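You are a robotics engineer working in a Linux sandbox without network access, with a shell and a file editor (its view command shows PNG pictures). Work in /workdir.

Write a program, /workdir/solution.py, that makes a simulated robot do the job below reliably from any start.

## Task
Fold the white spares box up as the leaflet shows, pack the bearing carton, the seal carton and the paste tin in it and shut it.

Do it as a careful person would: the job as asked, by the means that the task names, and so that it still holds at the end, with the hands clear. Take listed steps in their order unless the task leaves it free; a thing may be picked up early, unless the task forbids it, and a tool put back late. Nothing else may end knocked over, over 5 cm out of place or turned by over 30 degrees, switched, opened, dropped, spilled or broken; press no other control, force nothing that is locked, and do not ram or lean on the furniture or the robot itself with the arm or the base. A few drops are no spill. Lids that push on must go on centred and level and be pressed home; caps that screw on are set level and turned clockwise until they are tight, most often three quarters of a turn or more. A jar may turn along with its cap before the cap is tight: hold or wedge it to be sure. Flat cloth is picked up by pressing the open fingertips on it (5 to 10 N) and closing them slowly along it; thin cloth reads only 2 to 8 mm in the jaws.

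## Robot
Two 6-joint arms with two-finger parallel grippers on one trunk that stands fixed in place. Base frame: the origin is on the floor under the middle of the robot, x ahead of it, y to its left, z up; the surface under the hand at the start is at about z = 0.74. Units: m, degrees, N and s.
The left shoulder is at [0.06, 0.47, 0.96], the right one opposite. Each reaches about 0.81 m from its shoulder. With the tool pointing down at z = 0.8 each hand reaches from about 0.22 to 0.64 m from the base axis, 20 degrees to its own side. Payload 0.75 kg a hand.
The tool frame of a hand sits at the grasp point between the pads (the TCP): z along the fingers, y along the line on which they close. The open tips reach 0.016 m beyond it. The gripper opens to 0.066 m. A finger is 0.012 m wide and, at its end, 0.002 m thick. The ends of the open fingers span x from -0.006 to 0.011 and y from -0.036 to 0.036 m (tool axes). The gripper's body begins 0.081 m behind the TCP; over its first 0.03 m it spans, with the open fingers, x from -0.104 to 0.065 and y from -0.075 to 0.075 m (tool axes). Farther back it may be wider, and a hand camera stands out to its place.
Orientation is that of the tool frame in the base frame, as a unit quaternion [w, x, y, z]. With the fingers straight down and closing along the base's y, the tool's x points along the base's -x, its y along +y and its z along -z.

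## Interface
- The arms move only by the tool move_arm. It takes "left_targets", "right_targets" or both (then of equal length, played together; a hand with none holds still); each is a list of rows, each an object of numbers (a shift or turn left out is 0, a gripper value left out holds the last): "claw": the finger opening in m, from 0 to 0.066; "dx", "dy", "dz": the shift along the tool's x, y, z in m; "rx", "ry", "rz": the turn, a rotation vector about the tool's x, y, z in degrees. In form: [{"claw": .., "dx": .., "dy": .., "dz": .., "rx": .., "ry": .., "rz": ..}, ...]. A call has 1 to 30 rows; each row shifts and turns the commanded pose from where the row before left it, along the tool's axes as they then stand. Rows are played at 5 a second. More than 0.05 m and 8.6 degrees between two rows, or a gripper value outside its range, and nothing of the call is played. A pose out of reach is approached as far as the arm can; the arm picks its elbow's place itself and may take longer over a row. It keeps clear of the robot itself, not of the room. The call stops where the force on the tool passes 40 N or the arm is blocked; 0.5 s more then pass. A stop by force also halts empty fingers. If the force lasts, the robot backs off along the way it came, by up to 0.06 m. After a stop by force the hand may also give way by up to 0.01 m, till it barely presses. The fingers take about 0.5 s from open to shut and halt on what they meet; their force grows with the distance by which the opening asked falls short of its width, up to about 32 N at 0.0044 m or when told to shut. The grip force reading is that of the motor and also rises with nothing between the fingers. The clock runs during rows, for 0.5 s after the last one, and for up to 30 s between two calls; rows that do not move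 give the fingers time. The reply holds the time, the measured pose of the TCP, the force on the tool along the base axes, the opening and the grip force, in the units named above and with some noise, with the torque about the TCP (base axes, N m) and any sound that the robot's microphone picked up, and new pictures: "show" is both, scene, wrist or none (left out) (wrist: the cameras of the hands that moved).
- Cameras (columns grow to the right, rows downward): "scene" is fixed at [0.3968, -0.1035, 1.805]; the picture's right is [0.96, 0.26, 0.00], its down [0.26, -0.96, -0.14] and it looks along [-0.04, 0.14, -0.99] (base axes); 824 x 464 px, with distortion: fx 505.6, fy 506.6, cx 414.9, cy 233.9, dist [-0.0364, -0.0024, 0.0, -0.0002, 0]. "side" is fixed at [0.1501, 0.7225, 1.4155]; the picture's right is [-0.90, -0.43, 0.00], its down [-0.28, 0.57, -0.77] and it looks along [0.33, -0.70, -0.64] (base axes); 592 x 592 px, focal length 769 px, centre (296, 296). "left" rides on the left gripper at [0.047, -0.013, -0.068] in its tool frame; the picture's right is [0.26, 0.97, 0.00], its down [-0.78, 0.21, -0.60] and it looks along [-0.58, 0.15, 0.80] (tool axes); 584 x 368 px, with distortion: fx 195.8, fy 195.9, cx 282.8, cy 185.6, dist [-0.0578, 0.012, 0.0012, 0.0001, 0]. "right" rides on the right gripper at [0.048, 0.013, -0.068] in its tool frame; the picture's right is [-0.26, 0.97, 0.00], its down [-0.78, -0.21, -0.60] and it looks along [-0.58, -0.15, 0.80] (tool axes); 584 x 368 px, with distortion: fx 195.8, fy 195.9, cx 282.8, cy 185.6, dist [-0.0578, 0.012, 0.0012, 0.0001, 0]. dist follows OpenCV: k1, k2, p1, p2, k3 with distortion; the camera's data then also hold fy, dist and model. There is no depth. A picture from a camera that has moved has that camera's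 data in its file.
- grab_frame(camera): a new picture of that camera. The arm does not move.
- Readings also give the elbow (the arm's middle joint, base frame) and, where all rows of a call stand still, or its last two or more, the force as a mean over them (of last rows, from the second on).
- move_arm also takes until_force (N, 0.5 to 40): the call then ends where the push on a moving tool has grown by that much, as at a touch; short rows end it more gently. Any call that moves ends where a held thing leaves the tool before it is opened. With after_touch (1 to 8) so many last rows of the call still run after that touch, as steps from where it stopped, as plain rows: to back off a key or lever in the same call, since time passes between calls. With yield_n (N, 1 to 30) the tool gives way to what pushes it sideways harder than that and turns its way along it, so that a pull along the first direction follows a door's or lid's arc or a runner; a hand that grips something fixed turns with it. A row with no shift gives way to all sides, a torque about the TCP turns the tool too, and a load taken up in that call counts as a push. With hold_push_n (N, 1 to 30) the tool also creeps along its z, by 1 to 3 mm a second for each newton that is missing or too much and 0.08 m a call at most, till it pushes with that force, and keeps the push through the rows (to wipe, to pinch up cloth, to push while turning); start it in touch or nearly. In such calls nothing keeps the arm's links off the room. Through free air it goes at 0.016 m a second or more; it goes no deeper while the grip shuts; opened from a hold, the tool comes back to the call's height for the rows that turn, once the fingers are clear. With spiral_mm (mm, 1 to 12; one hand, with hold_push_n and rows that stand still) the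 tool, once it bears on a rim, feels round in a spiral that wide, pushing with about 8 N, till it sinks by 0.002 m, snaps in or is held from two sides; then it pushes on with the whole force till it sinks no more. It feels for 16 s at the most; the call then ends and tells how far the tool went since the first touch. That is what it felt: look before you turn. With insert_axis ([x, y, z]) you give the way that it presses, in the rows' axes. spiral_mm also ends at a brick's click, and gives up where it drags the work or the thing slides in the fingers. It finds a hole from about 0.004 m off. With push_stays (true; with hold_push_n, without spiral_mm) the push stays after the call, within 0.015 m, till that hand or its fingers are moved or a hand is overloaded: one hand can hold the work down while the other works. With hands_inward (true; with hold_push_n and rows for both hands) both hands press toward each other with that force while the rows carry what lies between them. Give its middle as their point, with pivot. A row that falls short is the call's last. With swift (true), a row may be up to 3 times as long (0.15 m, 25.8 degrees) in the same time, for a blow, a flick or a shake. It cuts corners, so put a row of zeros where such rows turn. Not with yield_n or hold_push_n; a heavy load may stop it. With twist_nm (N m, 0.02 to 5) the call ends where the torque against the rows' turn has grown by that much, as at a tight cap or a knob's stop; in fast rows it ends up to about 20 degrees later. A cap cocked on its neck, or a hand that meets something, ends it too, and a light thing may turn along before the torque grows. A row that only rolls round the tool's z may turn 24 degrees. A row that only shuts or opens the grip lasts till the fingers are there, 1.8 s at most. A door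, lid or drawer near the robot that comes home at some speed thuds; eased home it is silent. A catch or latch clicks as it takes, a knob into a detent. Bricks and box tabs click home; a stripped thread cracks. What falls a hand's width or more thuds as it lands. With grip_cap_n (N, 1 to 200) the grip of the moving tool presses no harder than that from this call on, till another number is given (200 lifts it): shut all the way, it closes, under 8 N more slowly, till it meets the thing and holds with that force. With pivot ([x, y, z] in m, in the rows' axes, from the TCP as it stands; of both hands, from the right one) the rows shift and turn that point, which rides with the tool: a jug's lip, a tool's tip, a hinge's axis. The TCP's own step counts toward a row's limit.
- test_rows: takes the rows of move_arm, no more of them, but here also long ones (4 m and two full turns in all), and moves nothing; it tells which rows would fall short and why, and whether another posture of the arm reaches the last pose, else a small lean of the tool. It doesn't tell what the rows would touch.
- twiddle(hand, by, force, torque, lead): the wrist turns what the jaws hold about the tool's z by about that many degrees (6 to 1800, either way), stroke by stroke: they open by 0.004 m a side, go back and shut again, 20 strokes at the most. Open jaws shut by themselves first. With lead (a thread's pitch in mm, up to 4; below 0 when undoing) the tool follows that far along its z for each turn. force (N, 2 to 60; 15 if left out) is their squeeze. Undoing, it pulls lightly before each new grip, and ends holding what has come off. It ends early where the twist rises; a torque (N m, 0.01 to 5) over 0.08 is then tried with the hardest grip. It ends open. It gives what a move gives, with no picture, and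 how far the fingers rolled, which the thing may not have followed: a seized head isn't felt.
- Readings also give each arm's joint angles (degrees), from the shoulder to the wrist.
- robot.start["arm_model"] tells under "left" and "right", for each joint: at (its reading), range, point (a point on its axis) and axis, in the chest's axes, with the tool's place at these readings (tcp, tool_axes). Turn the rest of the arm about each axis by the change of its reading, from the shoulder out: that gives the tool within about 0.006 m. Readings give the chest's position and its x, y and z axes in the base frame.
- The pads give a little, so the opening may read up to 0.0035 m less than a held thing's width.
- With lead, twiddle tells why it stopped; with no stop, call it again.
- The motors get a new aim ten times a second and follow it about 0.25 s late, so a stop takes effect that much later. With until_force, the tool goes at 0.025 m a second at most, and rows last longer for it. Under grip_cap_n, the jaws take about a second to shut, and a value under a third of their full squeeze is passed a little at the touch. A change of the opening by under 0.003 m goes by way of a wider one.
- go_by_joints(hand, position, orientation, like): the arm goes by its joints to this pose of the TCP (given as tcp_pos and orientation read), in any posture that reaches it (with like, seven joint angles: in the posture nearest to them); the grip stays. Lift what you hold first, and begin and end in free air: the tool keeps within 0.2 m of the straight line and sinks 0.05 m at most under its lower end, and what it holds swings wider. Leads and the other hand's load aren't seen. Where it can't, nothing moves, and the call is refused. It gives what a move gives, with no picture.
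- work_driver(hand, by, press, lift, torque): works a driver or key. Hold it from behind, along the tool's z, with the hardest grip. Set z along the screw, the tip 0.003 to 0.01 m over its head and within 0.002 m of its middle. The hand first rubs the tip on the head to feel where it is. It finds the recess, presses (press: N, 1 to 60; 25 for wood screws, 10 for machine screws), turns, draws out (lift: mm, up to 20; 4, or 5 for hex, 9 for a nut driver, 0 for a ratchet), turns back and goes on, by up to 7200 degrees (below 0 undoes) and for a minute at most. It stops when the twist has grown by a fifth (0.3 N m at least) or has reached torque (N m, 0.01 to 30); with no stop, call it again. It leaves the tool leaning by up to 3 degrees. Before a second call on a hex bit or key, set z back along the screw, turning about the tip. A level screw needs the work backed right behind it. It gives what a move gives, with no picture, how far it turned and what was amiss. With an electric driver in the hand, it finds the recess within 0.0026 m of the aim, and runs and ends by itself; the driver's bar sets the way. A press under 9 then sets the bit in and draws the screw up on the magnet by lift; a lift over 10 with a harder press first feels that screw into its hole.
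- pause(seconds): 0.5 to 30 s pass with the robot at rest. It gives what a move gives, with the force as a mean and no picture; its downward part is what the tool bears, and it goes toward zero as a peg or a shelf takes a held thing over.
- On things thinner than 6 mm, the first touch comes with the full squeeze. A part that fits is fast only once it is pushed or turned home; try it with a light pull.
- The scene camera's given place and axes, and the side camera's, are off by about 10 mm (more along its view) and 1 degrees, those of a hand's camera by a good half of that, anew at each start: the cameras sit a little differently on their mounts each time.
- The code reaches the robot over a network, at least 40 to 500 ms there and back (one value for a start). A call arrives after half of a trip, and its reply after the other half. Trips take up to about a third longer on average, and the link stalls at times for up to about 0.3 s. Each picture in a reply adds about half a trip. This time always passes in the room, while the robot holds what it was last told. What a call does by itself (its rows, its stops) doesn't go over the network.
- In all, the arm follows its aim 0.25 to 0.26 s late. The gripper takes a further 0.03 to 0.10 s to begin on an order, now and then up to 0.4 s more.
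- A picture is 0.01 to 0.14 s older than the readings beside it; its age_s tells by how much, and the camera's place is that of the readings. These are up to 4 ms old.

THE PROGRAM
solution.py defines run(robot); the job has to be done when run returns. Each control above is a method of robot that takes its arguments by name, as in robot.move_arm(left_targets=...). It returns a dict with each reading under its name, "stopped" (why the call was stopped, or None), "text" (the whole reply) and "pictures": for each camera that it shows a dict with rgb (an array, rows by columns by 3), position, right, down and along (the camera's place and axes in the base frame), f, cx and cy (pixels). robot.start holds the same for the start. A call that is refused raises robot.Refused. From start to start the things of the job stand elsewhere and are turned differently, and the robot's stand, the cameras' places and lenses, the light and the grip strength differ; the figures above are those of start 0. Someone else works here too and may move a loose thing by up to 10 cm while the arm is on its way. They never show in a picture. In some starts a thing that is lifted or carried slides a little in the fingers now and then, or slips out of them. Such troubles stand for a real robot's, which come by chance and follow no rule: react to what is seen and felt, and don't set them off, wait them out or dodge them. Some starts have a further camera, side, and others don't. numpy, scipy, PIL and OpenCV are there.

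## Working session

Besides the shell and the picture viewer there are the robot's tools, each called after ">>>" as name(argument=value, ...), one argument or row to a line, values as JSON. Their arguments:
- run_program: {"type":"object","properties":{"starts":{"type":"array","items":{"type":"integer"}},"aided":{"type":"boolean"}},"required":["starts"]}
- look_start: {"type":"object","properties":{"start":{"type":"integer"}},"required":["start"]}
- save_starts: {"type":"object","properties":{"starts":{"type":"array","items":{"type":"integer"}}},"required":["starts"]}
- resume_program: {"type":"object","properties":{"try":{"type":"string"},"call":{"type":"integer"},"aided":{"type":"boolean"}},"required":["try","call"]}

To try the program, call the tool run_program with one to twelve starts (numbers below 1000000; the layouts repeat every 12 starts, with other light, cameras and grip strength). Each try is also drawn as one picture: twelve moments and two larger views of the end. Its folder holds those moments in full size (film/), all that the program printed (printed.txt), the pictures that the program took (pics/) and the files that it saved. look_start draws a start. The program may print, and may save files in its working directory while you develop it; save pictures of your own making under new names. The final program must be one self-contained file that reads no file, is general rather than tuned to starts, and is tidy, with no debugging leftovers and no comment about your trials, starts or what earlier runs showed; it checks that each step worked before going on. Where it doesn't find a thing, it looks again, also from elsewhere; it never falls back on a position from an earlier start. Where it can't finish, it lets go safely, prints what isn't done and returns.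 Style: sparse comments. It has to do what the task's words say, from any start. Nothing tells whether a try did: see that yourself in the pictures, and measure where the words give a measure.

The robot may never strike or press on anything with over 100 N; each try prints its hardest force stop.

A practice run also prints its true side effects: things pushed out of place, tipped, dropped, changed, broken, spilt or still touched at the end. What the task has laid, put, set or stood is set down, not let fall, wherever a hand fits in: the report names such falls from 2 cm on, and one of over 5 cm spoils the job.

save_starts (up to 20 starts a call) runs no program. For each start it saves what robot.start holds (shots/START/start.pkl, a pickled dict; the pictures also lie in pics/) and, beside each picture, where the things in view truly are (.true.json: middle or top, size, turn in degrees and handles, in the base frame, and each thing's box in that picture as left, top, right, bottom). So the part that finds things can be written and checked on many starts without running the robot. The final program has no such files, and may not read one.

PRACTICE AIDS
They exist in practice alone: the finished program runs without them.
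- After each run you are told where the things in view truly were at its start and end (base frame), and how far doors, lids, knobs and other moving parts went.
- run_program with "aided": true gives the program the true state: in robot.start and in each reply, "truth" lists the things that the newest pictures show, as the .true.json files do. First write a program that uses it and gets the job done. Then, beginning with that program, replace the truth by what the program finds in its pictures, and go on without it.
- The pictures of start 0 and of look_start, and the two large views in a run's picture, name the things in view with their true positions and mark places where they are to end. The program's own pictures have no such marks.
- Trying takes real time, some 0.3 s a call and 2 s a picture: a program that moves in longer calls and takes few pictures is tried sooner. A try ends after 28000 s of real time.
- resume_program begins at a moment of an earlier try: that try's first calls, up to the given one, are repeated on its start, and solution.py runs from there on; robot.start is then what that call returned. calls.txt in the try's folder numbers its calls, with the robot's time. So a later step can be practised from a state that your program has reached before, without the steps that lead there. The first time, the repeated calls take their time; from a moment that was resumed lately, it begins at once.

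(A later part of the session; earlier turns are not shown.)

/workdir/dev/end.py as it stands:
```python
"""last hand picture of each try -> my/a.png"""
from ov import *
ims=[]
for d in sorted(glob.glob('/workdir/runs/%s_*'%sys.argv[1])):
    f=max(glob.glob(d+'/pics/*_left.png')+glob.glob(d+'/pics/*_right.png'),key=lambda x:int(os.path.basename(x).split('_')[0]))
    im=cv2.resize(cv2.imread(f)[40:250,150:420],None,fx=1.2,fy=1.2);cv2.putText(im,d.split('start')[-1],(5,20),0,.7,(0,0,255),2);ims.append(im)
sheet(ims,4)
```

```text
truly, at the start (base frame, m): white spares box middle [0.334, -0.004, 0.741], turned 174.0 degrees; bearing carton middle [0.38, 0.36, 0.749], turned 2.0 degrees; white spares box inside top [0.334, -0.005, 0.743], turned 174.0 degrees; seal carton middle [0.482, 0.276, 0.749], turned 4.0 degrees; paste tin middle [0.482, 0.361, 0.749], turned 12.0 degrees; white spares box right side middle [0.223, 0.008, 0.741], turned to 0.0 degrees (shut 90.0, open 0.0); white spares box front wall middle [0.345, 0.103, 0.741], turned to -0.0 degrees (shut 90.0, open 0.0); white spares box right front ear middle [0.234, 0.115, 0.741], turned to -0.0 degrees (shut 90.0, open 0.0); white spares box wall top middle [0.348, 0.132, 0.741], turned to -0.0 degrees (shut 90.0, open 0.0); white spares box inner wall middle [0.351, 0.16, 0.741], turned to -0.0 degrees (shut 90.0, open 0.0); white spares box back wall middle [0.323, -0.11, 0.741], turned to -0.0 degrees (shut 90.0, open 0.0); white spares box right back ear middle [0.211, -0.098, 0.741], turned to 0.0 degrees (shut 90.0, open 0.0); white spares box left side middle [0.446, -0.016, 0.741], turned to 0.0 degrees (shut 90.0, open 0.0); white spares box left front ear middle [0.457, 0.091, 0.741],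 turned to -0.0 degrees (shut 90.0, open 0.0); white spares box left back ear middle [0.434, -0.122, 0.741], turned to 0.0 degrees (shut 90.0, open 0.0); white spares box lid middle [0.312, -0.212, 0.741], turned to 0.0 degrees (shut 90.0, open 0.0)
truly, at the end (base frame, m): white spares box middle [0.418, 0.012, 0.741], turned -176.0 degrees; bearing carton middle [0.457, 0.04, 0.752], turned -176.0 degrees; white spares box inside top [0.418, 0.011, 0.743], turned -176.0 degrees; seal carton middle [0.382, 0.03, 0.752], turned 3.0 degrees; paste tin middle [0.422, -0.025, 0.752], turned -75.0 degrees; push cap middle [0.3, -0.505, 0.746], turned -90.0 degrees; push cap middle [0.39, -0.505, 0.746], turned -90.0 degrees; axle nut middle [0.345, -0.565, 0.747], turned -90.0 degrees; bumper roller middle [0.255, -0.58, 0.749], turned -90.0 degrees; drive wheel middle [0.46, -0.6, 0.761], turned -90.0 degrees; sealed bearing middle [0.345, -0.64, 0.744], turned -90.0 degrees; axle spacer middle [0.255, -0.655, 0.744], turned -90.0 degrees; small idler gear middle [0.265, -0.745, 0.746], turned -90.0 degrees; white spares box wall top middle [0.413, 0.091, 0.793], turned to 89.2 degrees (shut 90.0, open 0.0); white spares box right front ear middle [0.356, 0.087, 0.767], turned to 89.6 degrees (shut 90.0, open 0.0); white spares box front wall middle [0.413, 0.094, 0.767], turned to 89.4 degrees (shut 90.0, open 0.0)
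truly, parts that move: white spares box right side turns from 90 (shut) to 0 (open) degrees: 0 at the start, 0 to 162.2 on the way, 89.7 at the end; white spares box front wall turns from 90 (shut) to 0 (open) degrees: -0 at the start, -5 to 90.6 on the way, 89.4 at the end; white spares box right front ear turns from 90 (shut) to 0 (open) degrees: -0 at the start, -78.9 to 164.5 on the way, 89.6 at the end; white spares box wall top turns from 90 (shut) to 0 (open) degrees: -0 at the start, -0.4 to 96.4 on the way, 89.2 at the end; white spares box inner wall turns from 90 (shut) to 0 (open) degrees: -0 at the start, -0 to 109.3 on the way, 90 at the end; white spares box back wall turns from 90 (shut) to 0 (open) degrees: -0 at the start, -1.3 to 90.5 on the way, 87.6 at the end; white spares box right back ear turns from 90 (shut) to 0 (open) degrees: 0 at the start, -78.9 to 165.3 on the way, 89.8 at the end; white spares box left side turns from 90 (shut) to 0 (open) degrees: 0 at the start, 0 to 161.9 on the way, 89.8 at the end

start 226: the program ran to its end; ended at 1987 s after 974 calls; force stops 0; side effects: none; picture: runs/062_start226/film.png
truly, at the start (base frame, m): white spares box middle [0.377, -0.061, 0.741], turned -162.0 degrees; bearing carton middle [0.528, 0.226, 0.749], turned 9.0 degrees; white spares box inside top [0.377, -0.062, 0.743], turned -162.0 degrees; seal carton middle [0.35, 0.303, 0.749], turned 5.0 degrees; paste tin middle [0.31, 0.231, 0.749], turned 60.0 degrees; white spares box front wall middle [0.343, 0.041, 0.741], turned to -0.0 degrees (shut 90.0, open 0.0); white spares box wall top middle [0.334, 0.069, 0.741], turned to -0.0 degrees (shut 90.0, open 0.0); white spares box right side middle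 [0.27, -0.096, 0.741], turned to 0.0 degrees (shut 90.0, open 0.0); white spares box inner wall middle [0.325, 0.096, 0.741], turned to -0.0 degrees (shut 90.0, open 0.0); white spares box right front ear middle [0.237, 0.006, 0.741], turned to -0.0 degrees (shut 90.0, open 0.0); white spares box left side middle [0.483, -0.026, 0.741], turned to 0.0 degrees (shut 90.0, open 0.0); white spares box left front ear middle [0.45, 0.076, 0.741], turned to -0.0 degrees (shut 90.0, open 0.0); white spares box back wall middle [0.41, -0.163, 0.741], turned to -0.0 degrees (shut 90.0, open 0.0); white spares box right back ear middle [0.303, -0.197, 0.741], turned to 0.0 degrees (shut 90.0, open 0.0); white spares box left back ear middle [0.516, -0.128, 0.741], turned to 0.0 degrees (shut 90.0, open 0.0); white spares box lid middle [0.442, -0.26, 0.741], turned to 0.0 degrees (shut 90.0, open 0.0)
truly, at the end (base frame, m): white spares box middle [0.409, 0.008, 0.741], turned -179.0 degrees; bearing carton middle [0.443, 0.036, 0.752], turned 2.0 degrees; white spares box inside top [0.409, 0.006, 0.743], turned -179.0 degrees; seal carton middle [0.365, 0.027, 0.752], turned 2.0 degrees; paste tin middle [0.41, -0.027, 0.752], turned -59.0 degrees; push cap middle [0.35, -0.555, 0.746], turned -90.0 degrees; push cap middle [0.44, -0.555, 0.746], turned -90.0 degrees; axle nut middle [0.395, -0.615, 0.747], turned -90.0 degrees; bumper roller middle [0.305, -0.63, 0.749], turned -90.0 degrees; sealed bearing middle [0.395, -0.69, 0.744], turned -90.0 degrees; drive wheel middle [0.51, -0.65, 0.761], turned -90.0 degrees; axle spacer middle [0.305, -0.705, 0.744], turned -90.0 degrees; white spares box wall top middle [0.407, 0.086, 0.793], turned to 86.1 degrees (shut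 90.0, open 0.0); small idler gear middle [0.315, -0.795, 0.746], turned -90.0 degrees
truly, parts that move: white spares box front wall turns from 90 (shut) to 0 (open) degrees: -0 at the start, -6.6 to 90.6 on the way, 89.5 at the end; white spares box wall top turns from 90 (shut) to 0 (open) degrees: -0 at the start, -0.2 to 88.4 on the way, 86.1 at the end; white spares box right side turns from 90 (shut) to 0 (open) degrees: 0 at the start, 0 to 160.5 on the way, 89.5 at the end; white spares box inner wall turns from 90 (shut) to 0 (open) degrees: -0 at the start, -0 to 122.9 on the way, 93 at the end; white spares box right front ear turns from 90 (shut) to 0 (open) degrees: -0 at the start, -75.8 to 165.1 on the way, 89.6 at the end; white spares box left side turns from 90 (shut) to 0 (open) degrees: 0 at the start, 0 to 161.8 on the way, 89.5 at the end; white spares box left front ear turns from 90 (shut) to 0 (open) degrees: -0 at the start, -78.9 to 163.4 on the way, 89.6 at the end; white spares box back wall turns from 90 (shut) to 0 (open) degrees: -0 at the start, -1.3 to 90.5 on the way, 89.9 at the end

start 227: the program ran to its end; ended at 2240 s after 1188 calls; force stops 0; side effects: none; picture: runs/062_start227/film.png
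truly, at the start (base frame, m): white spares box middle [0.415, -0.267, 0.741], turned 136.0 degrees; bearing carton middle [0.502, 0.026, 0.749], turned -152.0 degrees; white spares box inside top [0.414, -0.268, 0.743], turned 136.0 degrees; seal carton middle [0.371, -0.051, 0.749], turned -148.0 degrees; paste tin middle [0.639, -0.153, 0.749], turned 106.0 degrees; white spares box left back ear middle [0.42, -0.421, 0.741], turned to 0.0 degrees (shut 90.0, open 0.0); white spares box back wall middle [0.34, -0.343, 0.741], turned to -0.0 degrees (shut 90.0, open 0.0); white spares box left lid wing middle [0.339, -0.49, 0.741], turned to 0.0 degrees (shut 90.0, open 0.0); white spares box lid middle [0.269, -0.416, 0.741], turned to 0.0 degrees (shut 90.0, open 0.0); white spares box left side middle [0.495, -0.345, 0.741], turned to 0.0 degrees (shut 90.0, open 0.0); box leaflet middle [0.644, -0.479, 0.873], turned -117.0 degrees; white spares box right back ear middle [0.26, -0.264, 0.741], turned to 0.0 degrees (shut 90.0, open 0.0); white spares box lid flap middle [0.2, -0.486, 0.741], turned to 0.0 degrees (shut 90.0, open 0.0); white spares box right lid wing middle [0.194, -0.347, 0.741], turned to 0.0 degrees (shut 90.0, open 0.0); white spares box right front ear middle [0.41, -0.111, 0.741], turned to -0.0 degrees (shut 90.0, open 0.0); white spares box right side middle [0.335, -0.188, 0.741], turned to 0.0 degrees (shut 90.0, open 0.0)
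truly, at the end (base frame, m): white spares box middle [0.43, -0.105, 0.741], turned 173.0 degrees; bearing carton middle [0.471, -0.091, 0.752], turned 173.0 degrees; white spares box inside top [0.43, -0.107, 0.743], turned 173.0 degrees; seal carton middle [0.394, -0.074, 0.752], turned 171.0 degrees; paste tin middle [0.425, -0.141, 0.752], turned 8.0 degrees; box leaflet middle [0.644, -0.479, 0.873], turned -117.0 degrees; white spares box back wall middle [0.42, -0.187, 0.767], turned to 87.9 degrees (shut 90.0, open 0.0); white spares box right back ear middle [0.363, -0.175, 0.767], turned to 91.8 degrees (shut 90.0, open 0.0); white spares box left back ear middle [0.478, -0.189, 0.767], turned to 91.1 degrees (shut 90.0, open 0.0); white spares box lid middle [0.429, -0.112, 0.789], turned to 94.6 degrees (shut 90.0, open 0.0); white spares box right lid wing middle [0.349, -0.1, 0.769], turned to 92.0 degrees (shut 90.0, open 0.0); white spares box right side middle [0.344, -0.095, 0.767], turned to 89.7 degrees (shut 90.0, open 0.0)
truly, parts that move: white spares box left back ear turns from 90 (shut) to 0 (open) degrees: 0 at the start, -78.9 to 165.8 on the way, 91.1 at the end; white spares box back wall turns from 90 (shut) to 0 (open) degrees: -0 at the start, -1.4 to 90.5 on the way, 87.9 at the end; white spares box left lid wing turns from 90 (shut) to 0 (open) degrees: 0 at the start, 0 to 169.6 on the way, 91.5 at the end; white spares box lid turns from 90 (shut) to 0 (open) degrees: 0 at the start, -0.4 to 94.6 on the way, 94.6 at the end; white spares box left side turns from 90 (shut) to 0 (open) degrees: 0 at the start, 0 to 161.7 on the way, 89.7 at the end; white spares box right back ear turns from 90 (shut) to 0 (open) degrees: 0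 at the start, -58.2 to 166.6 on the way, 91.8 at the end; white spares box lid flap turns from 90 (shut) to 0 (open) degrees: 0 at the start, 0 to 123.5 on the way, 85.2 at the end; white spares box right lid wing turns from 90 (shut) to 0 (open) degrees: 0 at the start, 0 to 168.7 on the way, 92 at the end
```

```bash
cd /workdir; cat runs/062_*/printed.txt; cmp solution.py dev/solution_062.py; dev/py dev/end.py 062; cp my/a.png my/end062.png; grep -n '#' solution.py | grep -v -- '-----'
```

```text
272:# Box frame: origin under the middle of the floor, y toward the front wall, z up; figures in mm.
273:# Each panel: its parent, the middle of its crease, the way it points when flat, and its outline.
1121:            # Card that slides in the fingers ends a call, and so may friction as a push eases. Neither is a mishap.
2030:# For each step: where the box lies best for the arms (x, y, yaw) and how far from there will do,
2031:# between the arms or, where the table doesn't reach there, before the right one.
```

View /workdir/runs/062_start222/film.png

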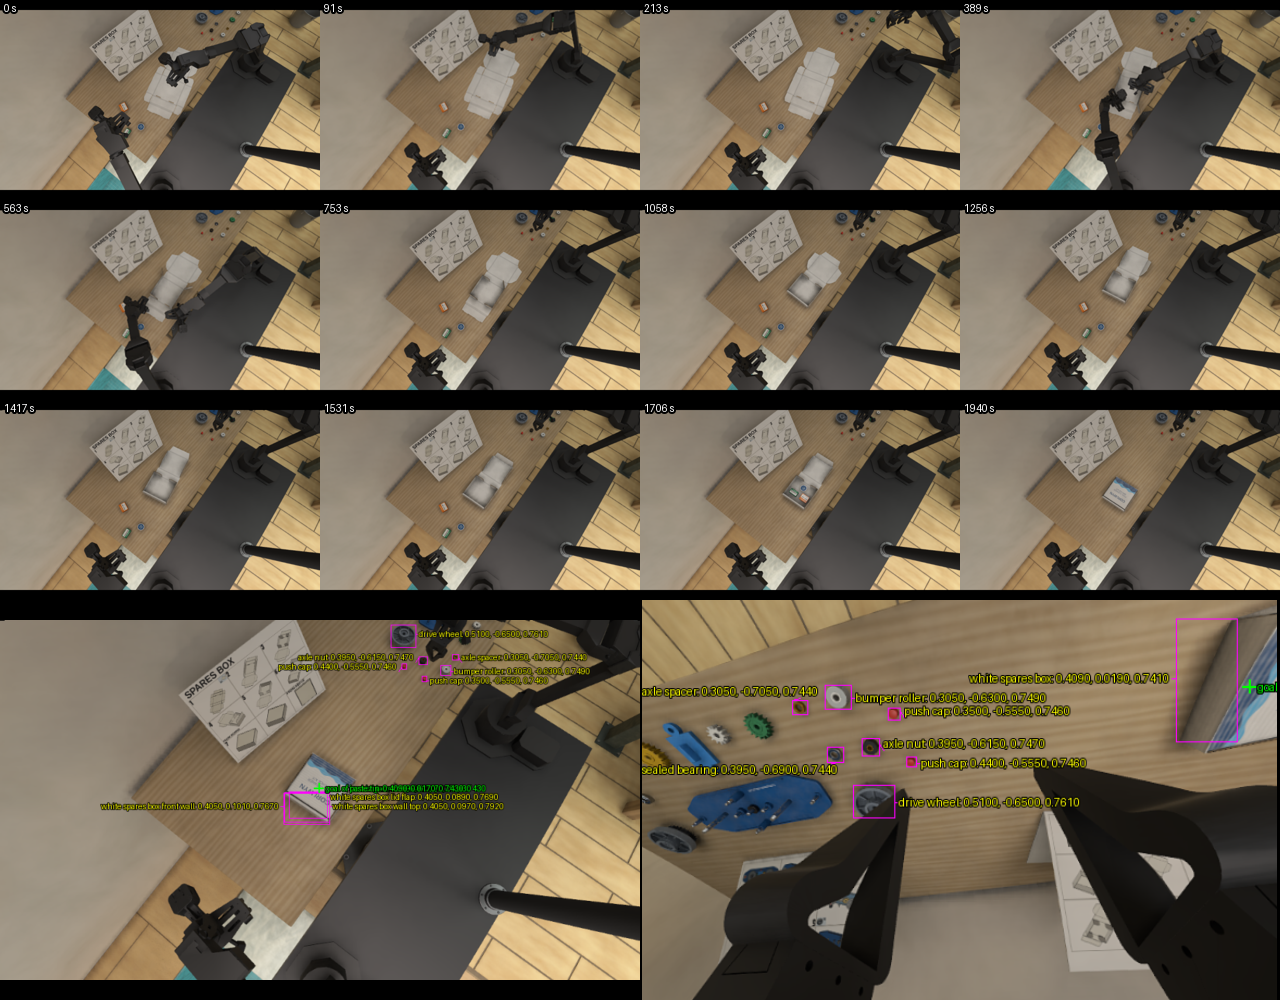

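View /workdir/my/end062.png

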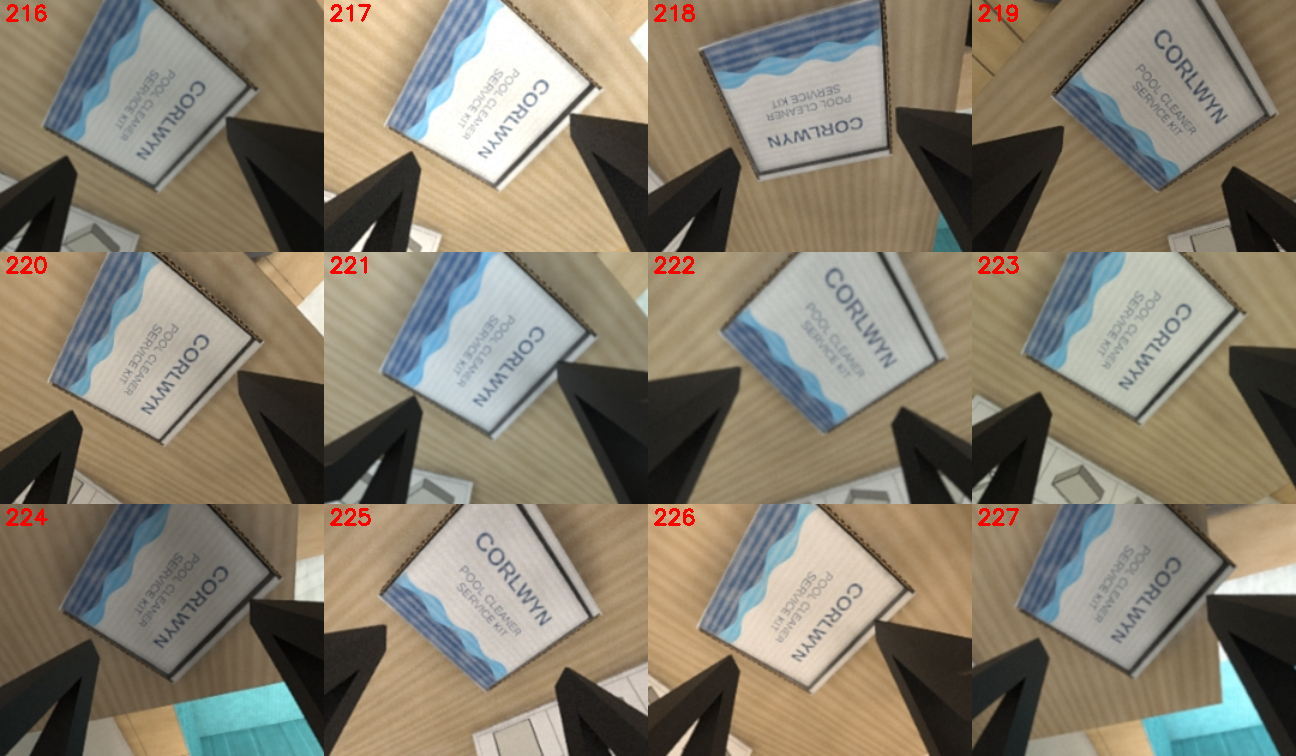

